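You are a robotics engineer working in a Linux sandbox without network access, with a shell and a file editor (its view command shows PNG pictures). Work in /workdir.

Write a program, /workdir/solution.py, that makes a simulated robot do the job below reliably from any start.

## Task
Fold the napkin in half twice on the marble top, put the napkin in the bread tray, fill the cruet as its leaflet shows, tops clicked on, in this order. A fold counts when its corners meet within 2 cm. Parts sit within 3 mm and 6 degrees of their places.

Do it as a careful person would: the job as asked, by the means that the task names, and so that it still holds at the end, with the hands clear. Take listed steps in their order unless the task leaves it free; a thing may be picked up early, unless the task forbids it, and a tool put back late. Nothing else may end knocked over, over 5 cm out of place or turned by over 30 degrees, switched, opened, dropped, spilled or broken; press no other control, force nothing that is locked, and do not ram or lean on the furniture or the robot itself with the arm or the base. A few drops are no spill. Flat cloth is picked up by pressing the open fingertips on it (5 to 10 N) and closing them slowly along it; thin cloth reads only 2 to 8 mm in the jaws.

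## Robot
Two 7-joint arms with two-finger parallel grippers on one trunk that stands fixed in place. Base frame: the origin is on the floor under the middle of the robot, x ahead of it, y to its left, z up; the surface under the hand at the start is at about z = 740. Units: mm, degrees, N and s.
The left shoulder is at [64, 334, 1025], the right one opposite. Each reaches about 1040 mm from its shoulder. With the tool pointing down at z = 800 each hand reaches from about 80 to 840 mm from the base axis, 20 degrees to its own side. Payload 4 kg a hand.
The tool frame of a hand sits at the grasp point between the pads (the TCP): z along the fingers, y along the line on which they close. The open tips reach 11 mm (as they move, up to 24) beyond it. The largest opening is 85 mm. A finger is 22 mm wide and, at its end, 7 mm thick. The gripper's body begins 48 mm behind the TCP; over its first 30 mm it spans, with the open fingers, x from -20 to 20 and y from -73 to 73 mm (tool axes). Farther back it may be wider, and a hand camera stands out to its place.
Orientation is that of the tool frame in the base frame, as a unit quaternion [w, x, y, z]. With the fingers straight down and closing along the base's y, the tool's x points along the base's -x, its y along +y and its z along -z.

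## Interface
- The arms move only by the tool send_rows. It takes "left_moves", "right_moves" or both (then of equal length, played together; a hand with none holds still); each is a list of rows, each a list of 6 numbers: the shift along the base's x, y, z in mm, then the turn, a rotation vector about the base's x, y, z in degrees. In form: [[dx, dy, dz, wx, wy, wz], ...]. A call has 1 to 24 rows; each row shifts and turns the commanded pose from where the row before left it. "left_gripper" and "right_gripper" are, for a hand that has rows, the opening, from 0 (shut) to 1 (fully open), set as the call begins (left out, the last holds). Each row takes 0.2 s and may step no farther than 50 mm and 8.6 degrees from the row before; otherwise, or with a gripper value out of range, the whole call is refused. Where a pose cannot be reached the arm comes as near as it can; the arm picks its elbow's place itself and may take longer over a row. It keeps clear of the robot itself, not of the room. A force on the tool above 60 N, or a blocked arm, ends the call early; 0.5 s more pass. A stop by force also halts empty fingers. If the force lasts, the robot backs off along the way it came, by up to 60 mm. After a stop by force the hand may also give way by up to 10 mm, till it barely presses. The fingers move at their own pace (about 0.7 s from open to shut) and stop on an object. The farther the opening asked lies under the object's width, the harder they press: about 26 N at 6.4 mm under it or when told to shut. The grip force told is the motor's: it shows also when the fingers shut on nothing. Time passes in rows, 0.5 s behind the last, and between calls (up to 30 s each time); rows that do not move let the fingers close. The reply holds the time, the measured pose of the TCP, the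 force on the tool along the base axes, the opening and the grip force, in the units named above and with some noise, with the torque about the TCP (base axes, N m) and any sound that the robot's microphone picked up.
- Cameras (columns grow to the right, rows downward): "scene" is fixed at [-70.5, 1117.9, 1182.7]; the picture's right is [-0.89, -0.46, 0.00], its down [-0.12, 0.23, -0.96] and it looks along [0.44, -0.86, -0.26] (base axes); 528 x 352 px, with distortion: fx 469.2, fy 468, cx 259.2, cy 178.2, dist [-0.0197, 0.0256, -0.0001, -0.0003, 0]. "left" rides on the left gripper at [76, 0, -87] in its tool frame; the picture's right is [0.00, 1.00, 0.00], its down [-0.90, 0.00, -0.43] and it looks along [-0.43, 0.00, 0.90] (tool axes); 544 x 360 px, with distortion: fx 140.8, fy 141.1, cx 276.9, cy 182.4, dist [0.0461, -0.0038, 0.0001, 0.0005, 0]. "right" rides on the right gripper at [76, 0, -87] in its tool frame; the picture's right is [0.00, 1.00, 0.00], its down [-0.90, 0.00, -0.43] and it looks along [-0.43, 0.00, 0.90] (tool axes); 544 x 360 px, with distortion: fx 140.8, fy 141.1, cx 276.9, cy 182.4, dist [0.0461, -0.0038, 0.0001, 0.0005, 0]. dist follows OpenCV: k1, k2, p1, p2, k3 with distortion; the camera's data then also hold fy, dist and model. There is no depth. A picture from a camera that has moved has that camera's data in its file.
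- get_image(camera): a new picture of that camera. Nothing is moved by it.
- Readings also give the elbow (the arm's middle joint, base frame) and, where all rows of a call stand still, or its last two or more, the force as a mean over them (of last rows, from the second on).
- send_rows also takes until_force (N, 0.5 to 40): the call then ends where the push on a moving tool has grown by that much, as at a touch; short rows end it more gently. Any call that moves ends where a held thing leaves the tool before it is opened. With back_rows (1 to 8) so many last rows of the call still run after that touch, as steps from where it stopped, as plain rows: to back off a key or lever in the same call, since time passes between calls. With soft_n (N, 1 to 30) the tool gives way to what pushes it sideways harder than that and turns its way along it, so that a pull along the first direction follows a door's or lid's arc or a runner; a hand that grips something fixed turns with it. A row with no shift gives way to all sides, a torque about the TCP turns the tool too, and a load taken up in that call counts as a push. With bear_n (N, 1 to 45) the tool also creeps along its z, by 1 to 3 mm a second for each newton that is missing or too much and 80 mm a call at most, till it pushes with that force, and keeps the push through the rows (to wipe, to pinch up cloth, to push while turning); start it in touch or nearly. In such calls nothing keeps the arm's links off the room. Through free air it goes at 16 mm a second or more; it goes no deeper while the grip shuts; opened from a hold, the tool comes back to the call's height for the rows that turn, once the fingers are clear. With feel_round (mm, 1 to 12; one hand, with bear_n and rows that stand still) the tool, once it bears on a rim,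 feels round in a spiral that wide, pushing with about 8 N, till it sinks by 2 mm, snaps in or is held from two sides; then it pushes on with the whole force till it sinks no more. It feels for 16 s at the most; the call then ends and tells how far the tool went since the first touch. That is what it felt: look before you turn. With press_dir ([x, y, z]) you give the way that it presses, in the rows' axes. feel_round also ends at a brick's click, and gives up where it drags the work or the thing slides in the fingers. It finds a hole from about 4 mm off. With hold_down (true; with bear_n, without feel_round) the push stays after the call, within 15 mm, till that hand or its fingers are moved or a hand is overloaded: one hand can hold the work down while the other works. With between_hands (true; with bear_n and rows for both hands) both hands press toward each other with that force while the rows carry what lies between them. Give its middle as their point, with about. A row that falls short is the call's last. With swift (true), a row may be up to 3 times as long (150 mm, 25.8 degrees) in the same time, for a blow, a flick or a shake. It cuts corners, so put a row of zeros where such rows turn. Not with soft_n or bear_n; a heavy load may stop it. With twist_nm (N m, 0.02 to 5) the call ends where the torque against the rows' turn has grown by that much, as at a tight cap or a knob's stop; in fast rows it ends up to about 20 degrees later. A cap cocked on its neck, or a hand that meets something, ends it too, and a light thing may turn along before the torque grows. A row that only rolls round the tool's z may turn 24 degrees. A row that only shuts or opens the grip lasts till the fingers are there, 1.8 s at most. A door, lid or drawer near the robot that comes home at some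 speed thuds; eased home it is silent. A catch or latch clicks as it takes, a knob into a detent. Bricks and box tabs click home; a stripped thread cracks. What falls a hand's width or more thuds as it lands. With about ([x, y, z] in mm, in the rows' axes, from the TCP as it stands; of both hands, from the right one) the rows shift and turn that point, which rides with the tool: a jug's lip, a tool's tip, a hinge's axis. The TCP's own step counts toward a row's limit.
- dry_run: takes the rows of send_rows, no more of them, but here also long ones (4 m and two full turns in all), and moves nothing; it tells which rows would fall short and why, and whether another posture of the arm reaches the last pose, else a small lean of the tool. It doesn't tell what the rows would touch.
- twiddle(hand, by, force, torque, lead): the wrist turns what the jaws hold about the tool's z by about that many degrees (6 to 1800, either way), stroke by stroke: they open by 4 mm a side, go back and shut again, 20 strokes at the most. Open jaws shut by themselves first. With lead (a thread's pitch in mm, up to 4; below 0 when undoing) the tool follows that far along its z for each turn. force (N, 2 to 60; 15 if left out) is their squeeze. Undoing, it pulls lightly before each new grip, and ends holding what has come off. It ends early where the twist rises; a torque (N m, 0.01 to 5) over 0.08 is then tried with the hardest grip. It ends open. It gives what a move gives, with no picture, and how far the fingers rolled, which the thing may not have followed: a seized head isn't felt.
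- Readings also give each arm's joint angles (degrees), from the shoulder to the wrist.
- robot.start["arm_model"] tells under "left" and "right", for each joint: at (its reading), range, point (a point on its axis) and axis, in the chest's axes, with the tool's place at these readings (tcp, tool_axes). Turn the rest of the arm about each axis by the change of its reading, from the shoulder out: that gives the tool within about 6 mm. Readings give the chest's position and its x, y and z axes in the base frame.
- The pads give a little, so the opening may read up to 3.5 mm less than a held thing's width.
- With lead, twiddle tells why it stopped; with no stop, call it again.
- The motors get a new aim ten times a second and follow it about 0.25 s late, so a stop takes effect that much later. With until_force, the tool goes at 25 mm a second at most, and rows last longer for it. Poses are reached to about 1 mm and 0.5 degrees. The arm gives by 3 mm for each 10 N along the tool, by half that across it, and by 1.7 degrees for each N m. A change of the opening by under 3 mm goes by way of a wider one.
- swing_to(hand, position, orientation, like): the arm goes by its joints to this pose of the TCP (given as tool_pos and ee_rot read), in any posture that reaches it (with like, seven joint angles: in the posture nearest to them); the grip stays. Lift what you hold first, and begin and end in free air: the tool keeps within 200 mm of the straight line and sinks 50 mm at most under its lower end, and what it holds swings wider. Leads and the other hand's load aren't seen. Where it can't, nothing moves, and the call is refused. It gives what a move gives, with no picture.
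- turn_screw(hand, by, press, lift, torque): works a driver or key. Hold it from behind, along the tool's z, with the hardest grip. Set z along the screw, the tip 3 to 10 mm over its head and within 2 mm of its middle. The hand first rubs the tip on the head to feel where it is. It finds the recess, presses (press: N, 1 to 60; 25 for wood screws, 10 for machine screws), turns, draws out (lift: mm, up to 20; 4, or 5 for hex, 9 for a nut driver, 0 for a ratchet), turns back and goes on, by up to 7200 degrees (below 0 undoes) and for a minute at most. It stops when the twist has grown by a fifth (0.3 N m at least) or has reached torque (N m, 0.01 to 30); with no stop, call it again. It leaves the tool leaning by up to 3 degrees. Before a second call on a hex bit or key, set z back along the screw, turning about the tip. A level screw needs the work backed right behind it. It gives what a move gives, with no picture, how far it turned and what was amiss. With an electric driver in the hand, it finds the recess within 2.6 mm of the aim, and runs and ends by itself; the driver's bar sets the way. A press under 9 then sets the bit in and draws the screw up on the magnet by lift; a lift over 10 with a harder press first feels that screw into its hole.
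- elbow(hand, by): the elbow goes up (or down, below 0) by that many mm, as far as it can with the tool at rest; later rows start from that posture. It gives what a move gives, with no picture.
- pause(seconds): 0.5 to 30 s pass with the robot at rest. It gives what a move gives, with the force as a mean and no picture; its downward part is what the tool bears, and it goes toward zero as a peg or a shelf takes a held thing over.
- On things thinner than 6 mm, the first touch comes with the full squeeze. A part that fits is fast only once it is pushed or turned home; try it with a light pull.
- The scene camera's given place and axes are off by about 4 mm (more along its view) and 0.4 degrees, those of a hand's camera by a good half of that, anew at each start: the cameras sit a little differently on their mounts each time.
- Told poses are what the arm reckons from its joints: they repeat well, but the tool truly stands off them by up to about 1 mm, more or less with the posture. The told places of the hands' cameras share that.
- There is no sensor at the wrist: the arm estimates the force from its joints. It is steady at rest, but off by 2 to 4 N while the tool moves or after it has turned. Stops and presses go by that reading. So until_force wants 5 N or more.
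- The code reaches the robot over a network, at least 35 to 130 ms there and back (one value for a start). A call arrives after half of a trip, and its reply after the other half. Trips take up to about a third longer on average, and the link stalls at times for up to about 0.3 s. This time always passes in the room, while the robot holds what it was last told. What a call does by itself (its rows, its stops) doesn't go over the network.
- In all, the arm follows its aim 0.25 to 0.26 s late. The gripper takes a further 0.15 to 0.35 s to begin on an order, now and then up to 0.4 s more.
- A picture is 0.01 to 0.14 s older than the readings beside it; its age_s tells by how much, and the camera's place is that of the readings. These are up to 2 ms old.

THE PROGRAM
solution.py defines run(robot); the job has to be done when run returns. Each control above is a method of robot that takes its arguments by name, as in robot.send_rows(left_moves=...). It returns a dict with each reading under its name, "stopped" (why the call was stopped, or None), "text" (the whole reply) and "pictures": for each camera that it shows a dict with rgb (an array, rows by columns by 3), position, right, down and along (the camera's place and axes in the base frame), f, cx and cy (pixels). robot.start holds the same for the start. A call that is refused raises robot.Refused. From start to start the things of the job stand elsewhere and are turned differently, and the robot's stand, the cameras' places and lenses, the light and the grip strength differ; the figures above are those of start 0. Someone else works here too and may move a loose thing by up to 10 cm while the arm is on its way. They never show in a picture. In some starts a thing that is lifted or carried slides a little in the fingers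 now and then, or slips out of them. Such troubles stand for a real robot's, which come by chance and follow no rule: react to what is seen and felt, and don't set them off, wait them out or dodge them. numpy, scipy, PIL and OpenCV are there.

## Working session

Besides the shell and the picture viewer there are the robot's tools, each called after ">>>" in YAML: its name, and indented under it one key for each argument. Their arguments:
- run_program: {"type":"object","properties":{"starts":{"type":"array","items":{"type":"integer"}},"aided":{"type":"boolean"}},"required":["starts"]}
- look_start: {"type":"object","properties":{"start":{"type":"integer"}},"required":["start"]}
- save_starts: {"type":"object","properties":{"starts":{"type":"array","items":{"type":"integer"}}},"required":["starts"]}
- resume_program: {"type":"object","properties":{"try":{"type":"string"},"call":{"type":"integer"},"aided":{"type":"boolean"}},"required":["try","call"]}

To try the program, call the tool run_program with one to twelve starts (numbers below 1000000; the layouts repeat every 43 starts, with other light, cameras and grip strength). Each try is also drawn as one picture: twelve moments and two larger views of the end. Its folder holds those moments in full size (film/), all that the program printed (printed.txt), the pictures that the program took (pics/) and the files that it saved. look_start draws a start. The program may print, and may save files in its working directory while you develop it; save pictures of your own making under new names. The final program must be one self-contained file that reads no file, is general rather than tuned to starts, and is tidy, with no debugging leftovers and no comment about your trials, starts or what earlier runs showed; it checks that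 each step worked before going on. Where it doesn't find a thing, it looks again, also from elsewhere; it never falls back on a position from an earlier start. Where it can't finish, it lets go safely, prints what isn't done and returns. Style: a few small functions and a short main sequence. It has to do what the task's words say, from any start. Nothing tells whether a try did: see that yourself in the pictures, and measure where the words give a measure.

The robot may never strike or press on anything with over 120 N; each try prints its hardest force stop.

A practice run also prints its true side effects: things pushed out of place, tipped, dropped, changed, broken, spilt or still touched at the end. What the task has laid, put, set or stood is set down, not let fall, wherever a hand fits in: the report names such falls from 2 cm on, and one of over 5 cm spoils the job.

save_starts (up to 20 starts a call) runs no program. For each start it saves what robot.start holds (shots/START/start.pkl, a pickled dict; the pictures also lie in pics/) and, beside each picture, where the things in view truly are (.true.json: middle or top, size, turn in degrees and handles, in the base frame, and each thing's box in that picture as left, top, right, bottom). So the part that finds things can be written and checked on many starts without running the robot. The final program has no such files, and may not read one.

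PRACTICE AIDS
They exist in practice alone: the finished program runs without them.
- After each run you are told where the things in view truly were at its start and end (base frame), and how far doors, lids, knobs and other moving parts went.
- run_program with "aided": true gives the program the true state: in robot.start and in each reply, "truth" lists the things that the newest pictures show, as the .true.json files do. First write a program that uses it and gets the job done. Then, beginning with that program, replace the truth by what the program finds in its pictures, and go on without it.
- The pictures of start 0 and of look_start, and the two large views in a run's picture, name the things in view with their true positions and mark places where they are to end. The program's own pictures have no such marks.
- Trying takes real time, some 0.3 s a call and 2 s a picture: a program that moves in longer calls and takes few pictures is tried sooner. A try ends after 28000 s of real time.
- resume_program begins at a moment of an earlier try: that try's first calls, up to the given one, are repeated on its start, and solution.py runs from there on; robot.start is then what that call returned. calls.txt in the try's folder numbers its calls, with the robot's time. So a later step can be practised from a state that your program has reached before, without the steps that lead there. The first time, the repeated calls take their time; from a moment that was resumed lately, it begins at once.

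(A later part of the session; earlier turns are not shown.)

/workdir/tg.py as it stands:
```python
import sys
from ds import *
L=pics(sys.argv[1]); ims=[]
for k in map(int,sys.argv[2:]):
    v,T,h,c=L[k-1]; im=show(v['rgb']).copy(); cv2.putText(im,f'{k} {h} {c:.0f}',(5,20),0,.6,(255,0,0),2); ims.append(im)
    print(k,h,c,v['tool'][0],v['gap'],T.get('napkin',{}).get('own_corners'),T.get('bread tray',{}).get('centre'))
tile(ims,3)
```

>>> run_program:
  starts: [7,8,9,10,11,15,19,26]
  aided: true

```text
start 7: the program ran to its end; ended at 423 s after 297 calls; force stops 0; side effects: none; picture: runs/034_start7/film.png
truly, at the start (base frame, mm): napkin middle [508.0, -53.0, 741.0], its own corners [[350.0, 79.0, 741.0], [369.0, -204.0, 741.0], [667.0, -191.0, 741.0], [645.0, 104.0, 741.0]], 99% lying open; marble top top [593.0, -115.0, 740.0], turned -90.0 degrees; tray top [506.0, 230.0, 745.0], turned -119.0 degrees; cruet stand middle [559.0, -343.0, 751.0], turned -94.0 degrees; oil bottle middle [457.0, -517.0, 791.0], turned 46.0 degrees; salt shaker middle [420.0, -353.0, 775.0], turned -30.0 degrees; chilli pot middle [323.0, -352.0, 767.0], turned -125.0 degrees; cheese pot middle [593.0, -490.0, 767.0], turned -147.0 degrees; bottle cap middle [352.0, -414.0, 748.0], turned 175.0 degrees; shaker top middle [315.0, -238.0, 749.0], turned 22.0 degrees; chilli pot lid middle [363.0, -487.0, 747.0], turned -3.0 degrees; cheese pot lid middle [413.0, -426.0, 747.0], turned -86.0 degrees; bread tray middle [506.0, 230.0, 757.0], turned -119.0 degrees; cruet leaflet middle [807.0, -314.0, 873.0], turned -91.0 degrees
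truly, at the end (base frame, mm): napkin middle [531.0, 272.0, 748.0], its own corners [[561.0, 176.0, 749.0], [561.0, 179.0, 747.0], [562.0, 181.0, 746.0], [565.0, 178.0, 752.0]], 25% lying open; marble top top [593.0, -115.0, 740.0], turned -90.0 degrees; tray top [523.0, 264.0, 745.0], turned -120.0 degrees; cruet stand middle [559.0, -343.0, 751.0], turned -94.0 degrees; oil bottle middle [457.0, -517.0, 791.0], turned 46.0 degrees; salt shaker middle [420.0, -353.0, 775.0], turned -30.0 degrees; chilli pot middle [530.0, -306.0, 773.0], turned -103.0 degrees; cheese pot middle [524.0, -372.0, 773.0], turned -141.0 degrees; bottle cap middle [352.0, -414.0, 748.0], turned 175.0 degrees; shaker top middle [315.0, -238.0, 749.0], turned 22.0 degrees; chilli pot lid middle [363.0, -487.0, 747.0], turned -3.0 degrees; cheese pot lid middle [413.0, -426.0, 747.0], turned -86.0 degrees; label middle [538.0, 448.0, 816.0], turned -90.0 degrees; bread tray middle [523.0, 264.0, 757.0], turned -120.0 degrees; label feeder middle [591.0, 448.0, 777.0], turned -90.0 degrees; mailer right inner wall middle [406.0, 524.0, 741.0], turned to 0.0 degrees (shut 90.0, open 0.0)
truly, parts that move: mailer right inner wall turns from 90 (shut) to 0 (open) degrees: 0 at the start, 0 to 0 on the way, 0 at the end

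start 8: the program ran to its end; ended at 597 s after 339 calls; force stops 0; side effects: none; picture: runs/034_start8/film.png
truly, at the start (base frame, mm): napkin middle [675.0, -24.0, 741.0], its own corners [[504.0, 90.0, 741.0], [553.0, -189.0, 741.0], [847.0, -146.0, 741.0], [795.0, 147.0, 741.0]], 100% lying open; marble top top [743.0, -65.0, 740.0], turned -90.0 degrees; tray top [561.0, 279.0, 745.0], turned -83.0 degrees; cruet stand middle [740.0, -348.0, 751.0], turned -96.0 degrees; oil bottle middle [629.0, -300.0, 791.0], turned -177.0 degrees; salt shaker middle [535.0, -279.0, 775.0], turned 16.0 degrees; chilli pot middle [458.0, -504.0, 767.0], turned 64.0 degrees; cheese pot middle [593.0, -365.0, 767.0], turned 114.0 degrees; bottle cap middle [528.0, -446.0, 748.0], turned 57.0 degrees; shaker top middle [485.0, -373.0, 749.0], turned -124.0 degrees; chilli pot lid middle [438.0, -292.0, 747.0], turned 13.0 degrees; cheese pot lid middle [757.0, -214.0, 747.0], turned 158.0 degrees; bread tray middle [561.0, 279.0, 757.0], turned -83.0 degrees
truly, at the end (base frame, mm): napkin middle [562.0, 290.0, 748.0], its own corners [[644.0, 230.0, 748.0], [640.0, 231.0, 746.0], [640.0, 233.0, 746.0], [646.0, 235.0, 753.0]], 26% lying open; marble top top [743.0, -65.0, 740.0], turned -90.0 degrees; tray top [561.0, 279.0, 745.0], turned -83.0 degrees; cruet stand middle [741.0, -349.0, 751.0], turned -97.0 degrees; oil bottle middle [778.0, -319.0, 797.0], turned 15.0 degrees; salt shaker middle [769.0, -386.0, 781.0], turned 125.0 degrees; chilli pot middle [713.0, -313.0, 773.0], turned -59.0 degrees; cheese pot middle [704.0, -376.0, 773.0], turned 93.0 degrees; bottle cap middle [778.0, -319.0, 845.0], turned -121.0 degrees; shaker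 top middle [769.0, -386.0, 817.0], turned 78.0 degrees; chilli pot lid middle [713.0, -313.0, 799.0], turned 19.0 degrees; cheese pot lid middle [704.0, -376.0, 799.0], turned 178.0 degrees; bread tray middle [561.0, 279.0, 757.0], turned -83.0 degrees; label middle [688.0, 498.0, 816.0], turned -90.0 degrees; mailer right inner wall middle [555.0, 574.0, 741.0], turned to 0.0 degrees (shut 90.0, open 0.0); mailer right wall top middle [555.0, 607.0, 741.0], turned to 0.0 degrees (shut 90.0, open 0.0)
truly, parts that move: mailer right inner wall turns from 90 (shut) to 0 (open) degrees: 0 at the start, 0 to 0 on the way, 0 at the end; mailer right wall top turns from 90 (shut) to 0 (open) degrees: 0 at the start, 0 to 0 on the way, 0 at the end

start 9: the program ran to its end; ended at 565 s after 329 calls; force stops 0; side effects: none; picture: runs/034_start9/film.png
truly, at the start (base frame, mm): napkin middle [631.0, -32.0, 741.0], its own corners [[476.0, 102.0, 741.0], [489.0, -180.0, 741.0], [787.0, -175.0, 741.0], [772.0, 123.0, 741.0]], 100% lying open; marble top top [693.0, -65.0, 740.0], turned -90.0 degrees; tray top [629.0, 274.0, 745.0], turned -69.0 degrees; cruet stand middle [702.0, -422.0, 751.0], turned 91.0 degrees; oil bottle middle [407.0, -145.0, 791.0], turned -72.0 degrees; salt shaker middle [484.0, -372.0, 775.0], turned 116.0 degrees; chilli pot middle [621.0, -254.0, 767.0], turned 156.0 degrees; cheese pot middle [440.0, -474.0, 767.0], turned -8.0 degrees; bottle cap middle [554.0, -227.0, 748.0], turned 93.0 degrees; shaker top middle [441.0, -301.0, 749.0], turned 59.0 degrees; chilli pot lid middle [499.0, -228.0, 747.0], turned -102.0 degrees; cheese pot lid middle [515.0, -458.0, 747.0], turned 81.0 degrees
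truly, at the end (base frame, mm): napkin middle [633.0, 262.0, 748.0], its own corners [[599.0, 171.0, 749.0], [596.0, 168.0, 747.0], [595.0, 166.0, 746.0], [603.0, 172.0, 750.0]], 26% lying open; marble top top [693.0, -65.0, 740.0], turned -90.0 degrees; tray top [629.0, 274.0, 745.0], turned -69.0 degrees; cruet stand middle [702.0, -422.0, 751.0], turned 91.0 degrees; oil bottle middle [670.0, -456.0, 797.0], turned -58.0 degrees; salt shaker middle [668.0, -388.0, 781.0], turned 92.0 degrees; chilli pot middle [737.0, -453.0, 773.0], turned 173.0 degrees; cheese pot middle [733.0, -389.0, 773.0], turned 38.0 degrees; bottle cap middle [670.0, -456.0, 845.0], turned 116.0 degrees; shaker top middle [668.0, -388.0, 817.0], turned 74.0 degrees; chilli pot lid middle [737.0, -453.0, 799.0], turned -100.0 degrees; cheese pot lid middle [733.0, -389.0, 799.0], turned 92.0 degrees; bread tray middle [629.0, 274.0, 757.0], turned -69.0 degrees; label middle [638.0, 498.0, 816.0], turned -90.0 degrees; mailer right inner wall middle [505.0, 574.0, 741.0], turned to 0.0 degrees (shut 90.0, open 0.0); label feeder middle [691.0, 498.0, 777.0], turned -90.0 degrees
truly, parts that move: mailer right inner wall turns from 90 (shut) to 0 (open) degrees: 0 at the start, 0 to 0 on the way, 0 at the end

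start 10: the program ran to its end; ended at 484 s after 300 calls; force stops 0; side effects: none; picture: runs/034_start10/film.png
truly, at the start (base frame, mm): napkin middle [515.0, -89.0, 741.0], its own corners [[355.0, 40.0, 741.0], [377.0, -241.0, 741.0], [675.0, -227.0, 741.0], [651.0, 70.0, 741.0]], 99% lying open; marble top top [593.0, -115.0, 740.0], turned -90.0 degrees; tray top [483.0, 247.0, 745.0], turned -98.0 degrees; cruet stand middle [599.0, -355.0, 751.0], turned 164.0 degrees; oil bottle middle [558.0, -490.0, 791.0], turned 64.0 degrees; salt shaker middle [442.0, -397.0, 775.0], turned -146.0 degrees; chilli pot middle [412.0, -271.0, 767.0], turned 20.0 degrees; cheese pot middle [365.0, -356.0, 767.0], turned -97.0 degrees; bottle cap middle [329.0, -271.0, 748.0], turned 165.0 degrees; shaker top middle [364.0, -470.0, 749.0], turned -58.0 degrees; chilli pot lid middle [296.0, -545.0, 747.0], turned 134.0 degrees; cheese pot lid middle [462.0, -534.0, 747.0], turned 67.0 degrees; bread tray middle [483.0, 247.0, 757.0], turned -98.0 degrees
truly, at the end (base frame, mm): napkin middle [484.0, 260.0, 748.0], its own corners [[547.0, 181.0, 748.0], [546.0, 184.0, 747.0], [546.0, 188.0, 746.0], [548.0, 187.0, 751.0]], 25% lying open; marble top top [593.0, -115.0, 740.0], turned -90.0 degrees; tray top [483.0, 247.0, 745.0], turned -98.0 degrees; cruet stand middle [600.0, -355.0, 751.0], turned 164.0 degrees; oil bottle middle [622.0, -396.0, 797.0], turned 65.0 degrees; salt shaker middle [560.0, -376.0, 781.0], turned -126.0 degrees; chilli pot middle [641.0, -331.0, 773.0], turned 6.0 degrees; cheese pot middle [578.0, -314.0, 773.0], turned -84.0 degrees; bottle cap middle [622.0, -396.0, 846.0], turned 159.0 degrees; shaker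 top middle [560.0, -376.0, 817.0], turned -63.0 degrees; chilli pot lid middle [641.0, -331.0, 799.0], turned 168.0 degrees; cheese pot lid middle [578.0, -315.0, 799.0], turned 5.0 degrees; label middle [538.0, 448.0, 816.0], turned -90.0 degrees; bread tray middle [483.0, 247.0, 757.0], turned -98.0 degrees; label feeder middle [591.0, 448.0, 777.0], turned -90.0 degrees; mailer right inner wall middle [405.0, 524.0, 741.0], turned to 0.0 degrees (shut 90.0, open 0.0)
truly, parts that move: mailer right inner wall turns from 90 (shut) to 0 (open) degrees: 0 at the start, 0 to 0 on the way, 0 at the end

start 11: the program ran to its end; ended at 225 s after 136 calls; force stops 0; side effects: none; picture: runs/034_start11/film.png
truly, at the start (base frame, mm): napkin middle [590.0, 31.0, 741.0], its own corners [[420.0, 146.0, 741.0], [468.0, -133.0, 741.0], [762.0, -90.0, 741.0], [714.0, 194.0, 745.0]], 99% lying open; marble top top [643.0, -15.0, 740.0], turned -90.0 degrees; tray top [675.0, 303.0, 745.0], turned -101.0 degrees; cruet stand middle [631.0, -387.0, 751.0], turned -13.0 degrees; oil bottle middle [690.0, -260.0, 791.0], turned -57.0 degrees; salt shaker middle [422.0, -225.0, 775.0], turned 70.0 degrees; chilli pot middle [650.0, -178.0, 767.0], turned 164.0 degrees; cheese pot middle [430.0, -368.0, 767.0], turned -114.0 degrees; bottle cap middle [344.0, -261.0, 748.0], turned 121.0 degrees; shaker top middle [455.0, -304.0, 749.0], turned 90.0 degrees; chilli pot lid middle [368.0, -448.0, 747.0], turned 22.0 degrees; cheese pot lid middle [561.0, -230.0, 747.0], turned 157.0 degrees; bread tray middle [675.0, 303.0, 757.0], turned -101.0 degrees
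truly, at the end (base frame, mm): napkin middle [603.0, 40.0, 748.0], its own corners [[617.0, -31.0, 749.0], [589.0, -29.0, 743.0], [674.0, -85.0, 741.0], [667.0, 207.0, 745.0]], 38% lying open; marble top top [643.0, -15.0, 740.0], turned -90.0 degrees; tray top [653.0, 322.0, 745.0], turned -114.0 degrees; cruet stand middle [631.0, -387.0, 751.0], turned -13.0 degrees; oil bottle middle [690.0, -260.0, 791.0], turned -57.0 degrees; salt shaker middle [422.0, -225.0, 775.0], turned 70.0 degrees; chilli pot middle [515.0, -350.0, 767.0], turned 113.0 degrees; cheese pot middle [430.0, -368.0, 767.0], turned -114.0 degrees; bottle cap middle [344.0, -261.0, 748.0], turned 121.0 degrees; shaker top middle [455.0, -304.0, 749.0], turned 90.0 degrees; chilli pot lid middle [368.0, -448.0, 747.0], turned 22.0 degrees; cheese pot lid middle [561.0, -230.0, 747.0], turned 157.0 degrees; cruet leaflet middle [859.0, -200.0, 873.0], turned -91.0 degrees; bread tray middle [653.0, 322.0, 757.0], turned -114.0 degrees
truly, parts that move: mailer right inner wall turns from 90 (shut) to 0 (open) degrees: 0 at the start, 0 to 0 on the way, 0 at the end

start 15: the program ran to its end; ended at 602 s after 362 calls; force stops 0; side effects: none; picture: runs/034_start15/film.png
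truly, at the start (base frame, mm): napkin middle [690.0, 1.0, 741.0], its own corners [[515.0, 109.0, 741.0], [574.0, -167.0, 740.0], [867.0, -114.0, 741.0], [804.0, 177.0, 741.0]], 100% lying open; marble top top [742.0, -15.0, 740.0], turned -90.0 degrees; tray top [767.0, 311.0, 745.0], turned -80.0 degrees; cruet stand middle [754.0, -256.0, 751.0], turned -79.0 degrees; oil bottle middle [527.0, -356.0, 791.0], turned -154.0 degrees; salt shaker middle [561.0, -178.0, 775.0], turned -76.0 degrees; chilli pot middle [450.0, -399.0, 767.0], turned 175.0 degrees; cheese pot middle [623.0, -327.0, 767.0], turned 153.0 degrees; bottle cap middle [494.0, -280.0, 748.0], turned 78.0 degrees; shaker top middle [558.0, -247.0, 749.0], turned -76.0 degrees; chilli pot lid middle [611.0, -424.0, 747.0], turned -40.0 degrees; cheese pot lid middle [522.0, -437.0, 747.0], turned 82.0 degrees
truly, at the end (base frame, mm): napkin middle [762.0, 315.0, 748.0], its own corners [[689.0, 247.0, 749.0], [690.0, 247.0, 747.0], [690.0, 246.0, 746.0], [695.0, 245.0, 751.0]], 26% lying open; marble top top [742.0, -15.0, 740.0], turned -90.0 degrees; tray top [767.0, 311.0, 745.0], turned -80.0 degrees; cruet stand middle [755.0, -255.0, 751.0], turned -79.0 degrees; oil bottle middle [783.0, -216.0, 797.0], turned 154.0 degrees; salt shaker middle [794.0, -280.0, 781.0], turned -86.0 degrees; chilli pot middle [717.0, -228.0, 773.0], turned -169.0 degrees; cheese pot middle [731.0, -293.0, 773.0], turned 157.0 degrees; bottle cap middle [783.0, -216.0, 845.0], turned 67.0 degrees; shaker top middle [794.0, -280.0, 817.0], turned -66.0 degrees; chilli pot lid middle [717.0, -228.0, 799.0], turned -72.0 degrees; cheese pot lid middle [731.0, -293.0, 799.0], turned -136.0 degrees; label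 middle [688.0, 548.0, 816.0], turned -90.0 degrees; bread tray middle [767.0, 311.0, 757.0], turned -80.0 degrees; mailer right inner wall middle [556.0, 624.0, 741.0], turned to 0.0 degrees (shut 90.0, open 0.0); label feeder middle [741.0, 548.0, 777.0], turned -90.0 degrees
truly, parts that move: mailer right inner wall turns from 90 (shut) to 0 (open) degrees: 0 at the start, 0 to 0 on the way, 0 at the end; mailer right lid wing turns from 90 (shut) to 0 (open) degrees: 0 at the start, 0 to 0 on the way, 0 at the end

start 19: the program ran to its end; ended at 369 s after 258 calls; force stops 0; side effects: none; picture: runs/034_start19/film.png
truly, at the start (base frame, mm): napkin middle [685.0, -31.0, 741.0], its own corners [[532.0, 107.0, 741.0], [543.0, -179.0, 741.0], [837.0, -174.0, 749.0], [825.0, 123.0, 741.0]], 99% lying open; marble top top [743.0, -15.0, 740.0], turned -90.0 degrees; tray top [593.0, 285.0, 745.0], turned -82.0 degrees; cruet stand middle [698.0, -315.0, 751.0], turned -179.0 degrees; oil bottle middle [514.0, -180.0, 791.0], turned -134.0 degrees; salt shaker middle [529.0, -431.0, 775.0], turned 159.0 degrees; chilli pot middle [654.0, -465.0, 767.0], turned -50.0 degrees; cheese pot middle [455.0, -426.0, 767.0], turned 34.0 degrees; bottle cap middle [801.0, -179.0, 748.0], turned -2.0 degrees; shaker top middle [473.0, -279.0, 749.0], turned -24.0 degrees; chilli pot lid middle [546.0, -283.0, 747.0], turned -88.0 degrees; cheese pot lid middle [541.0, -346.0, 747.0], turned 169.0 degrees; bread tray middle [593.0, 285.0, 757.0], turned -82.0 degrees
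truly, at the end (base frame, mm): napkin middle [590.0, 283.0, 748.0], its own corners [[656.0, 212.0, 747.0], [656.0, 209.0, 746.0], [659.0, 209.0, 746.0], [659.0, 214.0, 748.0]], 26% lying open; marble top top [743.0, -15.0, 740.0], turned -90.0 degrees; tray top [593.0, 285.0, 745.0], turned -82.0 degrees; cruet stand middle [698.0, -315.0, 751.0], turned -179.0 degrees; oil bottle middle [473.0, -357.0, 791.0], turned -86.0 degrees; salt shaker middle [529.0, -431.0, 775.0], turned 159.0 degrees; chilli pot middle [654.0, -465.0, 767.0], turned -50.0 degrees; cheese pot middle [489.0, -448.0, 760.0], turned 46.0 degrees; bottle cap middle [801.0, -179.0, 748.0], turned -2.0 degrees; shaker top middle [473.0, -279.0, 749.0], turned -24.0 degrees; chilli pot lid middle [546.0, -283.0, 747.0], turned -88.0 degrees; cheese pot lid middle [541.0, -346.0, 747.0], turned 169.0 degrees; bread tray middle [593.0, 285.0, 757.0], turned -82.0 degrees; label middle [688.0, 548.0, 816.0], turned -90.0 degrees; mailer right inner wall middle [555.0, 624.0, 741.0], turned to 0.0 degrees (shut 90.0, open 0.0); label feeder middle [741.0, 548.0, 777.0], turned -90.0 degrees
truly, parts that move: mailer right inner wall turns from 90 (shut) to 0 (open) degrees: 0 at the start, 0 to 0 on the way, 0 at the end

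start 26: the program ran to its end; ended at 675 s after 456 calls; force stops 0; side effects: pressed on wallx- with the arm or base; picture: runs/034_start26/film.png
truly, at the start (base frame, mm): napkin middle [446.0, -32.0, 741.0], its own corners [[290.0, 102.0, 741.0], [305.0, -181.0, 741.0], [602.0, -174.0, 741.0], [586.0, 123.0, 741.0]], 100% lying open; marble top top [543.0, -65.0, 740.0], turned -90.0 degrees; tray top [404.0, 278.0, 745.0], turned -98.0 degrees; cruet stand middle [530.0, -350.0, 751.0], turned -90.0 degrees; oil bottle middle [567.0, -207.0, 791.0], turned -88.0 degrees; salt shaker middle [321.0, -391.0, 775.0], turned 171.0 degrees; chilli pot middle [237.0, -435.0, 767.0], turned 101.0 degrees; cheese pot middle [440.0, -465.0, 767.0], turned -99.0 degrees; bottle cap middle [237.0, -336.0, 748.0], turned -44.0 degrees; shaker top middle [409.0, -305.0, 749.0], turned -111.0 degrees; chilli pot lid middle [264.0, -160.0, 747.0], turned 4.0 degrees; cheese pot lid middle [346.0, -487.0, 747.0], turned 122.0 degrees; bread tray middle [404.0, 278.0, 757.0], turned -98.0 degrees
truly, at the end (base frame, mm): napkin middle [392.0, 272.0, 749.0], its own corners [[433.0, 185.0, 754.0], [434.0, 180.0, 747.0], [435.0, 179.0, 746.0], [440.0, 193.0, 757.0]], 25% lying open; marble top top [543.0, -65.0, 740.0], turned -90.0 degrees; tray top [403.0, 278.0, 745.0], turned -98.0 degrees; cruet stand middle [530.0, -350.0, 751.0], turned -90.0 degrees; oil bottle middle [312.0, -283.0, 791.0], turned -86.0 degrees; salt shaker middle [321.0, -391.0, 775.0], turned 171.0 degrees; chilli pot middle [237.0, -435.0, 767.0], turned 101.0 degrees; cheese pot middle [497.0, -382.0, 773.0], turned -95.0 degrees; bottle cap middle [237.0, -336.0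, 748.0], turned -44.0 degrees; shaker top middle [409.0, -305.0, 749.0], turned -111.0 degrees; chilli pot lid middle [264.0, -160.0, 747.0], turned 4.0 degrees; cheese pot lid middle [346.0, -487.0, 747.0], turned 122.0 degrees; bread tray middle [403.0, 278.0, 757.0], turned -98.0 degrees; label middle [488.0, 498.0, 816.0], turned -90.0 degrees; label feeder middle [541.0, 498.0, 777.0], turned -90.0 degrees; mailer right inner wall middle [355.0, 574.0, 741.0], turned to 0.0 degrees (shut 90.0, open 0.0)
truly, parts that move: mailer right inner wall turns from 90 (shut) to 0 (open) degrees: 0 at the start, 0 to 0 on the way, 0 at the end
```

```bash
cd /workdir && grep -v "^     pin well" runs/034_start7/log.txt | awk '/FIT chilli pot True/{f=1} f' | cut -c1-170 | head -40; echo; grep -E "RELOOK|TRAY|FOLD" runs/034_start*/log.txt | cut -c1-170
```

```text
320 p62 FIT chilli pot True
320 p62 plan salt shaker (-15, -79, -149) room 5 20
     pin salt shaker 0.06 None
323 p63 pick None 56.1 true [ 285.1 -225.6  127. ] 0
324 p63 LEFT salt shaker [420.0, -353.0, 775.0] [740.0, 810.0] 0
324 p63 FIT salt shaker False
338 p69 survey ['salt shaker', '1.1', '1.4', '2.5', '3.6', '1.1'] stand 0.7
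  #STOP 347.8 in row 4 (right hand): the arm was blocked (upper arm on something outside); the commanded pose is now the measured one [542.9, -473.5, 909.4]
  #TXT 347.8 the right upper arm leant on something, up to 50 N
353 p75 survey ['salt shaker', '1.4', '2.7', '1.6', '3.8', '2.2'] stand 0.7
368 p81 survey ['334.5', '1.4', '2.5', '1.6', '2.5', '2.2'] stand 0.7
368 p81 plan salt shaker (-15, -79, -149) room 7 20
     pin salt shaker 0.09 None
376 p82 pick None 56.1 true [ 286.1 -223.7  127.9] 0
377 p82 LEFT salt shaker [420.0, -353.0, 775.0] [740.0, 810.0] 0
377 p82 FIT salt shaker False
392 p88 survey ['salt shaker', '1.1', '2.7', '1.6', '3.8', '1.1'] stand 0.7
404 p94 survey ['salt shaker', '3.2', '2.7', '1.6', '0.5', '2.2'] stand 0.7
418 p100 survey ['3.0', '3.2', '2.5', '1.8', '2.0', '2.1'] stand 0.7
Not done: filling the cruet (the salt shaker is not in its place)

runs/034_start10/log.txt:107 p21 FOLD pull 0 [[2, -3, 0], [-2, 1, 3]] max 3 752.0 0.52
runs/034_start10/log.txt:139 p24 FOLD pull 0 [[-1, 1, 1], [-5, -5, 2], [-11, 3, 7]] max 13 758.0 0.26
runs/034_start10/log.txt:169 p29 RELOOK 0.37 [0.5 1. ]
runs/034_start10/log.txt:178 p29 TRAY [-143.    0.] [[1, -4, 1], [2, -7, 2], [2, -1, 5]] max 7 771.0 0.25 off [ 1. 13.]
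runs/034_start11/log.txt:185 p33 FOLD pull 20 [[-65, 42, 2], [-109, 57, 4]] max 123 758.0 0.55
runs/034_start11/log.txt:218 p36 FOLD pull 0 [[-83, 59, 2], [-55, 56, 8], [3, 292, 4]] max 292 780.0 0.38
runs/034_start15/log.txt:163 p30 FOLD pull 110 [[2, -2, 0], [0, 2, 1]] max 2 753.0 0.52
runs/034_start15/log.txt:195 p34 FOLD pull 0 [[-1, 2, 1], [-1, 1, 2], [0, 5, 5]] max 7 756.0 0.27
runs/034_start15/log.txt:224 p39 RELOOK 0.33 [-4. -3.]
runs/034_start15/log.txt:234 p39 TRAY [-215.   10.] [[-1, 0, 1], [-1, -1, 3], [2, 5, 5]] max 7 769.0 0.26 off [-5.  4.]
runs/034_start19/log.txt:158 p30 FOLD pull 110 [[1, -2, 2], [-5, 0, 10]] max 11 755.0 0.51
runs/034_start19/log.txt:191 p34 FOLD pull 0 [[-3, 1, 1], [-2, 5, 1], [3, 12, 2]] max 12 760.0 0.27
runs/034_start19/log.txt:223 p39 RELOOK 0.37 [-1.  1.]
runs/034_start19/log.txt:233 p39 TRAY [-127.    0.] [[-3, 0, 0], [-3, 3, 1], [1, 5, 2]] max 6 765.0 0.26 off [-3. -2.]
runs/034_start26/log.txt:158 p30 FOLD pull 0 [[1, -2, 0], [-2, 3, 4]] max 5 752.0 0.52
runs/034_start26/log.txt:193 p33 FOLD pull 0 [[-2, 2, 1], [-1, 6, 8], [3, 15, 13]] max 19 758.0 0.27
runs/034_start26/log.txt:225 p38 RELOOK 0.45 [ 3. -2.]
runs/034_start26/log.txt:236 p38 TRAY [-143.    0.] [[-1, 1, 1], [-3, 6, 8], [3, 15, 11]] max 18 775.0 0.25 off [-11.  -6.]
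runs/034_start7/log.txt:129 p23 FOLD pull 0 [[4, -4, 0], [0, 1, 1]] max 5 753.0 0.52
runs/034_start7/log.txt:161 p26 FOLD pull 0 [[-1, 2, 1], [-1, -2, 4], [-3, 1, 7]] max 7 757.0 0.26
runs/034_start7/log.txt:189 p31 RELOOK 0.42 [ 2.5 -2. ]
runs/034_start7/log.txt:198 p31 TRAY [-165.    0.] [[0, -2, 1], [2, -5, 3], [4, -1, 6]] max 7 771.0 0.25 off [8. 8.]
runs/034_start8/log.txt:113 p21 FOLD pull 110 [[4, -3, 2], [0, 2, 2]] max 4 753.0 0.51
runs/034_start8/log.txt:147 p25 FOLD pull 0 [[-1, 2, 1], [3, -2, 5], [1, 5, 15]] max 15 759.0 0.27
runs/034_start8/log.txt:178 p30 RELOOK 0.39 [ 1.5 -3. ]
runs/034_start8/log.txt:188 p30 TRAY [-129.    0.] [[0, -2, 0], [4, -3, 2], [6, 1, 7]] max 10 771.0 0.26 off [ 1. 11.]
runs/034_start9/log.txt:176 p30 FOLD pull 50 [[1, -3, 0], [-1, 2, 3]] max 3 751.0 0.52
runs/034_start9/log.txt:211 p34 FOLD pull 0 [[-2, 3, 1], [-1, 6, 4], [3, 14, 5]] max 15 758.0 0.27
runs/034_start9/log.txt:239 p39 RELOOK 0.45 [2. 4.]
runs/034_start9/log.txt:249 p39 TRAY [-203.    0.] [[-1, 2, 1], [-3, 6, 3], [-3, 10, 4]] max 10 767.0 0.26 off [  4. -12.]
```

```bash
cd /workdir && awk '/TRAY/{f=1} f' runs/034_start19/log.txt | cut -c1-200 | head -24; echo ======; awk '/FIT cheese pot True/{f=1} f' runs/034_start26/log.txt | cut -c1-200 | head -24; echo =====; cut -c1-200 runs/034_start11/log.txt | grep -v "^     pin"
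```

```text
233 p39 TRAY [-127.    0.] [[-3, 0, 0], [-3, 3, 1], [1, 5, 2]] max 6 765.0 0.26 off [-3. -2.]
235 p40 overview left sides [146.  150.6 153.2 149.8] turn -2.4
249 p46 survey ['0.5', '1.5', '1.1', '2.5', '1.1', '1.6', '1.6', '1.8'] stand 2.0
249 p46 plan cheese pot (-15, -138, -140) room 1 16
     pin cheese pot 0.33 (array([-1.6, -1. ]), array([-2.1, -1. ]))
     pin cheese pot 0.53 (array([ 0.6, -0.4]), array([-1.5, -1.3]))
  #STOP 270.0 in row 4 (right hand): the arm was blocked (hand on something outside); the commanded pose is now the measured one [453.7, -413.3, 871.5]
270 p48 pick None 39.6 true [11.5  2.2 43. ] 5
  #TXT 271.6 heard: thud
273 p48 LEFT cheese pot [489.0, -448.0, 760.0] [734.0, 786.0] 90
273 p48 FIT cheese pot False
287 p54 survey ['cheese pot', '1.5', '1.1', '0.5', '1.1', '1.6', '1.6', '1.8'] stand 2.0
303 p60 survey ['cheese pot', '1.5', '1.1', '2.0', '1.1', '1.6', '1.6', '1.8'] stand 2.0
318 p66 survey ['cheese pot', '1.5', '1.1', '2.0', '1.1', '1.6', '1.6', '1.8'] stand 2.0
333 p72 survey ['cheese pot', '1.5', '1.1', '2.0', '1.1', '1.6', '1.6', '3.2'] stand 2.0
348 p78 survey ['cheese pot', '1.5', '1.1', '2.0', '1.1', '1.6', '2.5', '3.2'] stand 2.0
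363 p84 survey ['cheese pot', '1.5', '1.1', '2.0', '1.1', '1.6', '2.5', '3.2'] stand 2.0
Not done: filling the cruet (the cheese pot is not in its place)
======
461 p88 FIT cheese pot True
461 p88 plan chilli pot (0, -89, -122) room 10 16
     pin chilli pot 0.46 (array([-2.1, -0.1]), array([-0.6,  1.9]))
     pin chilli pot 0.57 (array([0.5, 1.8]), array([-0.2,  3.6]))
474 p90 pick None 0.0 true [-2.7 -1.8 98.3] 0
479 p90 LEFT chilli pot [237.0, -435.0, 767.0] [740.0, 794.0] 0
479 p90 FIT chilli pot False
494 p96 survey ['2.5', '1.5', '2.1', '3.0', '2.1', '1.4', '2.5'] stand 1.0
494 p96 plan chilli pot (0, -89, -122) room 10 16
     pin chilli pot 0.59 (array([-1.8, -0.4]), array([-0.3,  1.6]))
     pin chilli pot 0.52 (array([-0.5,  1.4]), array([-0.8,  3.1]))
511 p98 pick None 0.0 true [ -2.3   3.3 103.2] 0
516 p98 LEFT chilli pot [237.0, -435.0, 767.0] [740.0, 794.0] 0
516 p98 FIT chilli pot False
  #STOP 524.4 in row 4 (right hand): the arm was blocked; the commanded pose is now the measured one [461.7, -418.5, 899.0]
  #TXT 524.4 the right upper arm leant on something, up to 17 N
  #TXT 526.2 the right upper arm leant on something, up to 5 N
529 p104 survey ['2.5', '1.5', '2.1', '3.0', '2.1', '1.4', '1.6'] stand 1.0
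529 p104 plan chilli pot (0, -89, -122) room 10 16
     pin chilli pot 0.53 (array([-2. , -0.7]), array([-0.5,  1.3]))
     pin chilli pot 0.52 (array([0.5, 1.4]), array([-0. ,  2.7]))
546 p106 pick None 0.0 true [ -0.2  -1.  103. ] 0
551 p106 LEFT chilli pot [237.0, -435.0, 767.0] [740.0, 794.0] 0
551 p106 FIT chilli pot False
=====
 38 p06 cal [-0.74, 1.22, 6.13, -0.17, -0.48, 0.39] nan 0
 50 p12 survey ['1.0', '1.0', '0.7', '0.7', '1.1', '3.0', '1.8', '0.7'] stand 1.5
 62 p14 overview right sides [299.4 280.1 295.4 285.8] turn 8.9
 62 p14 plan chilli pot (0, -110, -161) room 25 21
 76 p16 pick [ 0.4  0.  41. ] 40.1 true [-0.4  0.4 41.7] 0
 87 p16 lower True 9 [0.2 0.2 0.4] [0.4, 0.4, 1.5] true [-0.1  0.6 41.4] 0
 91 p16 LEFT chilli pot [515.0, -350.0, 767.0] [740.0, 794.0] 0
101 p22 survey ['1.0', '1.4', '0.7', '0.7', '0.7', '3.0', '1.8', '0.7'] stand 1.5
111 p23 overview right sides [299.1 279.8 295.3 284. ] turn 8.9
117 p24 overview left sides [300.1 279.3 295.6 288.8] turn 9.2
117 p24 cal [-1.36, 1.12, 1.26, 0.17, -0.13, 0.26] nan 0
123 p26 tray [ 0. -1.] -1.0
123 p26 gap -4
139 p27 overview left sides [293.5 289.2 287.4 276.3] turn 9.7
145 p29 tray [1. 2.] 0.0
145 p29 gap 20
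170 p31 pinch True [2.1, 2.1]
185 p33 FOLD pull 20 [[-65, 42, 2], [-109, 57, 4]] max 123 758.0 0.55
190 p34 overview left sides [167.8 300.2 139.6 295.2] turn 2.0
204 p35 pinch True [2.1]
218 p36 FOLD pull 0 [[-83, 59, 2], [-55, 56, 8], [3, 292, 4]] max 292 780.0 0.38
223 p38 overview left sides [157.8 212.7 118.5 288. ] turn 7.7
Not done: folding the napkin, putting it in the tray, filling the cruet (the napkin's corners don't meet)
```

```bash
cd /workdir && f(){ sed 's/{.*}//; s/F \[[^]]*\]//; s/send_ //' | cut -c1-150; }; echo 26; awk '$1>461 && $1<526' runs/034_start26/trace.txt | f | head -42; echo 7;  awk '$1>236 && $1<350' runs/034_start7/trace.txt | f | awk 'NR%3==0 || NR>62'
```

```text
26
461.5 r 4  [ 498.  -381.9  934.9] [-151.   -0.]  E [ 228 -449 1392] J [140 -29 135  98  23  61  15] g 56.4 
463.6 elbow r 0  [ 498.1 -381.7  935. ] [-151.   -0.]  E [ 229 -377 1408] J [158 -24 163  97   8  58  31] g 56.4 
466.6 r 9  [ 239.  -432.4  934.9] [-89.   0.]  E [  64 -259 1440] J [100   8 141 135  -7  51 137] g 56.4 
468.3 r 4  [ 237.1 -433.3  859.7] [-89.   0.]  E [  89 -383 1441] J [102  -8 134 144  12  30 112] g 56.4 
470.0 r 7  [ 238.5 -433.7  842.3] [-89.   0.]  E [ 131 -367 1438] J [139 -10 175 144   2  25 124] g 56.4 
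471.1 r 1  [ 239.2 -432.4  842.6] [-89.   0.]  E [ 132 -367 1437] J [139 -10 175 144   2  25 124] g 56.4 
472.1 r 10  [ 240.1 -432.4  838.3] [-89.   0.]  E [ 137 -372 1437] J [139 -11 174 145   3  23 123] g 56.4 
474.5 r 4  [ 240.1 -432.5  838.3] [-89.   0.]  E [ 137 -372 1437] J [139 -11 174 145   3  23 123] g 0.0 
476.6 r 3  [ 240.1 -432.5  838.3] [-89.   0.]  E [ 137 -372 1437] J [139 -11 174 145   3  23 123] g 56.4 
478.0 r 4  [ 240.1 -432.3  917. ] [-89.   0.]  E [  61 -300 1445] J [123   3 160 136  -1  46 128] g 56.4 
479.4 r 4  [ 240.2 -432.7  992.3] [-89.   0.]  E [  40 -233 1434] J [112  12 154 126  -5  65 136] g 56.4 
480.9 r 4  [ 363.8 -418.4  991.1] [-89.   0.]  E [  96 -357 1442] J [121  -6 138 112   4  63 105] g 85.2 
484.3 r 14  [ 363.9 -418.4  992. ] [-180.    0.]  E [  93 -347 1444] J [124  -5 142 113   2  63  17] g 85.2 
485.5 r 3  [ 261.9 -432.9  957.2] [-180.    0.]  E [  57 -274 1442] J [111   6 148 129  -4  56  41] g 85.2 
487.1 r 4  [ 392.6 -432.6  898.5] [-180.    0.]  E [ 162 -423 1423] J [130 -19 144 118  15  46   3] g 85.2 
488.8 r 4  [ 531.9 -432.2  899. ] [-180.    0.]  E [ 263 -455 1372] J [144 -35 147  93  21  58  -4] g 85.2 
490.6 r 5  [ 531.4 -261.9  899.6] [-180.    0.]  E [ 295 -398 1367] J [160 -35 139  94  26  58 -29] g 85.2 
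492.9 r 4  [ 391.4 -262.4  899.3] [-180.    0.]  E [ 192 -385 1421] J [151 -20 133 120  20  46 -31] g 85.2 
494.6 r 4  [ 252.  -262.3  899.5] [-180.    0.]  E [  41 -290 1444] J [136   4 125 141  -5  41  -6] g 85.2 
499.5 r 1  [ 252.6 -262.2  934.1] [-180.    0.]  E [   2 -263 1437] J [142  11 136 136  -9  51   0] g 56.4 
502.9 r 14  [ 235.4 -433.   934.2] [-89.   0.]  E [  54 -272 1441] J [111   7 152 135  -4  51 134] g 56.4 
504.6 r 4  [ 233.9 -433.   859.3] [-89.   0.]  E [  95 -369 1443] J [112  -7 146 144   7  29 117] g 56.4 
506.0 r 7  [ 234.6 -434.5  846.6] [-89.   0.]  E [ 122 -363 1440] J [137  -9 175 145   1  25 126] g 56.4 
507.9 r 1  [ 234.9 -433.2  846.9] [-89.   0.]  E [ 124 -363 1440] J [138  -9 175 144   1  26 125] g 56.4 
509.1 r 10  [ 234.9 -433.5  843.1] [-89.   0.]  E [ 128 -367 1439] J [138 -10 175 145   2  25 124] g 56.4 
511.3 r 4  [ 234.9 -433.6  843.2] [-89.   0.]  E [ 128 -367 1439] J [138 -10 175 145   2  25 124] g 0.0 
513.3 r 3  [ 234.9 -433.6  843.2] [-89.   0.]  E [ 128 -367 1439] J [138 -10 175 145   2  25 124] g 56.8 
515.5 r 4  [ 236.2 -434.8  921. ] [-89.   0.]  E [  60 -293 1444] J [119   3 158 136  -1  48 130] g 56.8 
516.9 r 4  [ 236.  -434.1  996.7] [-89.   0.]  E [  40 -229 1433] J [110  13 155 126  -6  67 137] g 56.8 
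520.5 r 14  [ 259.2 -425.7  967.2] [-180.    0.]  E [  77 -220 1430] J [ 89  14 131 129 -11  60  52] g 85.2 
522.9 r 4  [ 367.2 -416.3  893.9] [-180.    0.]  E [ 133 -460 1417] J [113 -21 122 124  23  45 -10] g 85.2 
524.4 r 4  [ 461.7 -418.5  899. ] [-180.    0.]  E [ 208 -485 1388] J [129 -31 129 108  30  53 -16] g 85.2 stopped in row 4 (right hand): the arm was 
7
239.5 r 5  [ 574.5 -297.8  900.4] [-180.    0.]  E [ 306 -206 1343] J [ 28  40  42  85 -28  65  19] g 85.1 
247.2 r 1  [ 296.1 -297.7  934.7] [-180.    0.]  E [  59 -344 1445] J [ 57  -2  49 131   2  50  -9] g 85.1 
253.2 r 4  [ 563.5 -456.1  900.1] [-180.    0.]  E [ 340 -275 1334] J [ 12  42  47  84 -31  67  39] g 85.1 
258.4 r 4  [ 284.4 -285.6  899.8] [-180.    0.]  E [  77 -307 1445] J [ 71   3  64 137  -3  41  -4] g 85.1 
268.9 r 4  [ 592.7 -489.3  860. ] [-151.    0.]  E [ 372 -309 1307] J [  4  47  40  79 -31  64  68] g 56.1 
274.3 r 10  [ 592.9 -489.7  782.1] [-151.    0.]  E [ 401 -315 1271] J [  3  53  37  83 -36  55  72] g 56.1 
279.6 r 4  [ 592.5 -490.3  934.8] [-151.    0.]  E [ 348 -311 1331] J [  5  42  42  73 -28  74  65] g 39.6 
284.8 r 9  [ 524.9 -372.7  814.9] [-149.    0.]  E [ 329 -244 1335] J [ 19  41  37 101 -32  48  65] g 39.6 
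290.4 r 3  [ 524.4 -372.5  788.3] [-149.1   -0.1]  E [ 346 -244 1321] J [ 18  44  36 102 -35  45  67] g 56.3 
295.0 r 6  [ 322.6 -350.9  934.6] [-148.    0.]  E [  81 -321 1444] J [ 43   2  50 128  -2  50  41] g 56.3 
299.3 r 1  [ 322.4 -352.7  827.1] [-148.    0.]  E [ 205 -266 1414] J [ 26  21  40 138 -29  28  70] g 56.3 
305.2 r 4  [ 322.1 -352.5  860. ] [-148.    0.]  E [ 165 -267 1427] J [ 33  16  47 135 -20  35  62] g 40.0 
309.9 r 4  [ 529.2 -308.5  859.5] [-126.    0.]  E [ 295 -220 1356] J [ 26  37  37  98 -27  54  75] g 40.0 
316.7 r 16  [ 529.9 -307.   787.4] [-126.    0.]  E [ 333 -215 1324] J [ 23  44  33 101 -32  44  80] g 40.0 stopped in row 14 (right hand): the force 
320.5 r 4  [ 529.4 -306.3  935.6] [-126.    -0.3]  E [ 255 -230 1383] J [ 28  31  40  92 -21  64  70] g 56.1 
328.5 r 15  [ 305.9 -479.8  900.9] [-180.    0.]  E [ 174 -294 1428] J [ 21  15  64 128 -19  46  56] g 84.7 
334.4 r 5  [ 586.6 -311.1  901. ] [-180.    0.]  E [ 321 -183 1321] J [ 30  44  52  83 -36  70  26] g 84.7 
341.8 r 1  [ 306.9 -311.   936.1] [-180.    0.]  E [  66 -355 1444] J [ 83  -4  77 130   5  50  -8] g 84.7 
347.8 r 4  [ 542.9 -473.5  909.4] [-180.    0.]  E [ 255 -522 1343] J [132 -41 129  88  34  65  -9] g 84.7 stopped in row 4 (right hand): the arm was 
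```

```bash
cd /workdir && python3 tg.py runs/034_start7 7 8 11 12 64 65 68 69 63 >/dev/null; cat ds.py
```

```text
import pickle,glob,numpy as np,cv2
exec(open('dev/core.py').read())
np.set_printoptions(precision=1,suppress=True,linewidth=200)
def loadrun(R):
    L=[pickle.load(open(f,'rb')) for f in sorted(glob.glob(R+'/p*.pkl'))]
    return [l[0] for l in L],L[-1][1]
def runs(pat): return sorted(glob.glob('runs/'+pat),key=lambda r:(r[:8],int(r.split('start')[1])))
def tile(ims,nc,out='v/a.png'):
    ims=list(ims); h=max(i.shape[0] for i in ims); w=max(i.shape[1] for i in ims)
    ims=[np.pad(i,((0,h-i.shape[0]),(0,w-i.shape[1]),(0,0))) for i in ims]; ims+=[ims[0]*0]*(-len(ims)%nc)
    cv2.imwrite(out,np.vstack([np.hstack(ims[i:i+nc]) for i in range(0,len(ims),nc)])[...,::-1])
NAMES=['cheese pot','chilli pot','salt shaker','oil bottle','cheese pot lid','chilli pot lid','shaker top','bottle cap']
def use(*fs):
    import sys
    g=sys._getframe(1).f_globals
    for f in fs: exec(compile(open('dev/'+f+'.py').read(),f+'.py','exec'),g)
def show(im): return np.clip(255*(im/np.percentile(im,99.5))**0.8,0,255).astype(np.uint8)
def pics(R): return [pickle.load(open(f,'rb')) for f in sorted(glob.glob(R+'/p*.pkl'))]
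def surveys(prepare,corrected,pats=('023_*','024_*')):
    X=np.load('v/cal.npy'); seen=set()
    for pat in pats:
        for R in runs(pat):
            s=R.split('start')[1]
            if s in seen: continue
            seen.add(s); L=pics(R)
            k=[int(l.split()[1][1:]) for l in open(R+('/log.txt' if glob.glob(R+'/log.txt') else '/printed.txt')) if ' survey ' in l][0]
            yield R[5:],[prepare(l[0]) for l in L[k-6:k]],L[k-1][1]
    for i,R in enumerate(runs('021*')):
        if R.split('start')[1] in seen: continue
        V,T=loadrun(R); yield R[5:],[prepare(corrected(v,X[i])) for v in V[3:]],T
```

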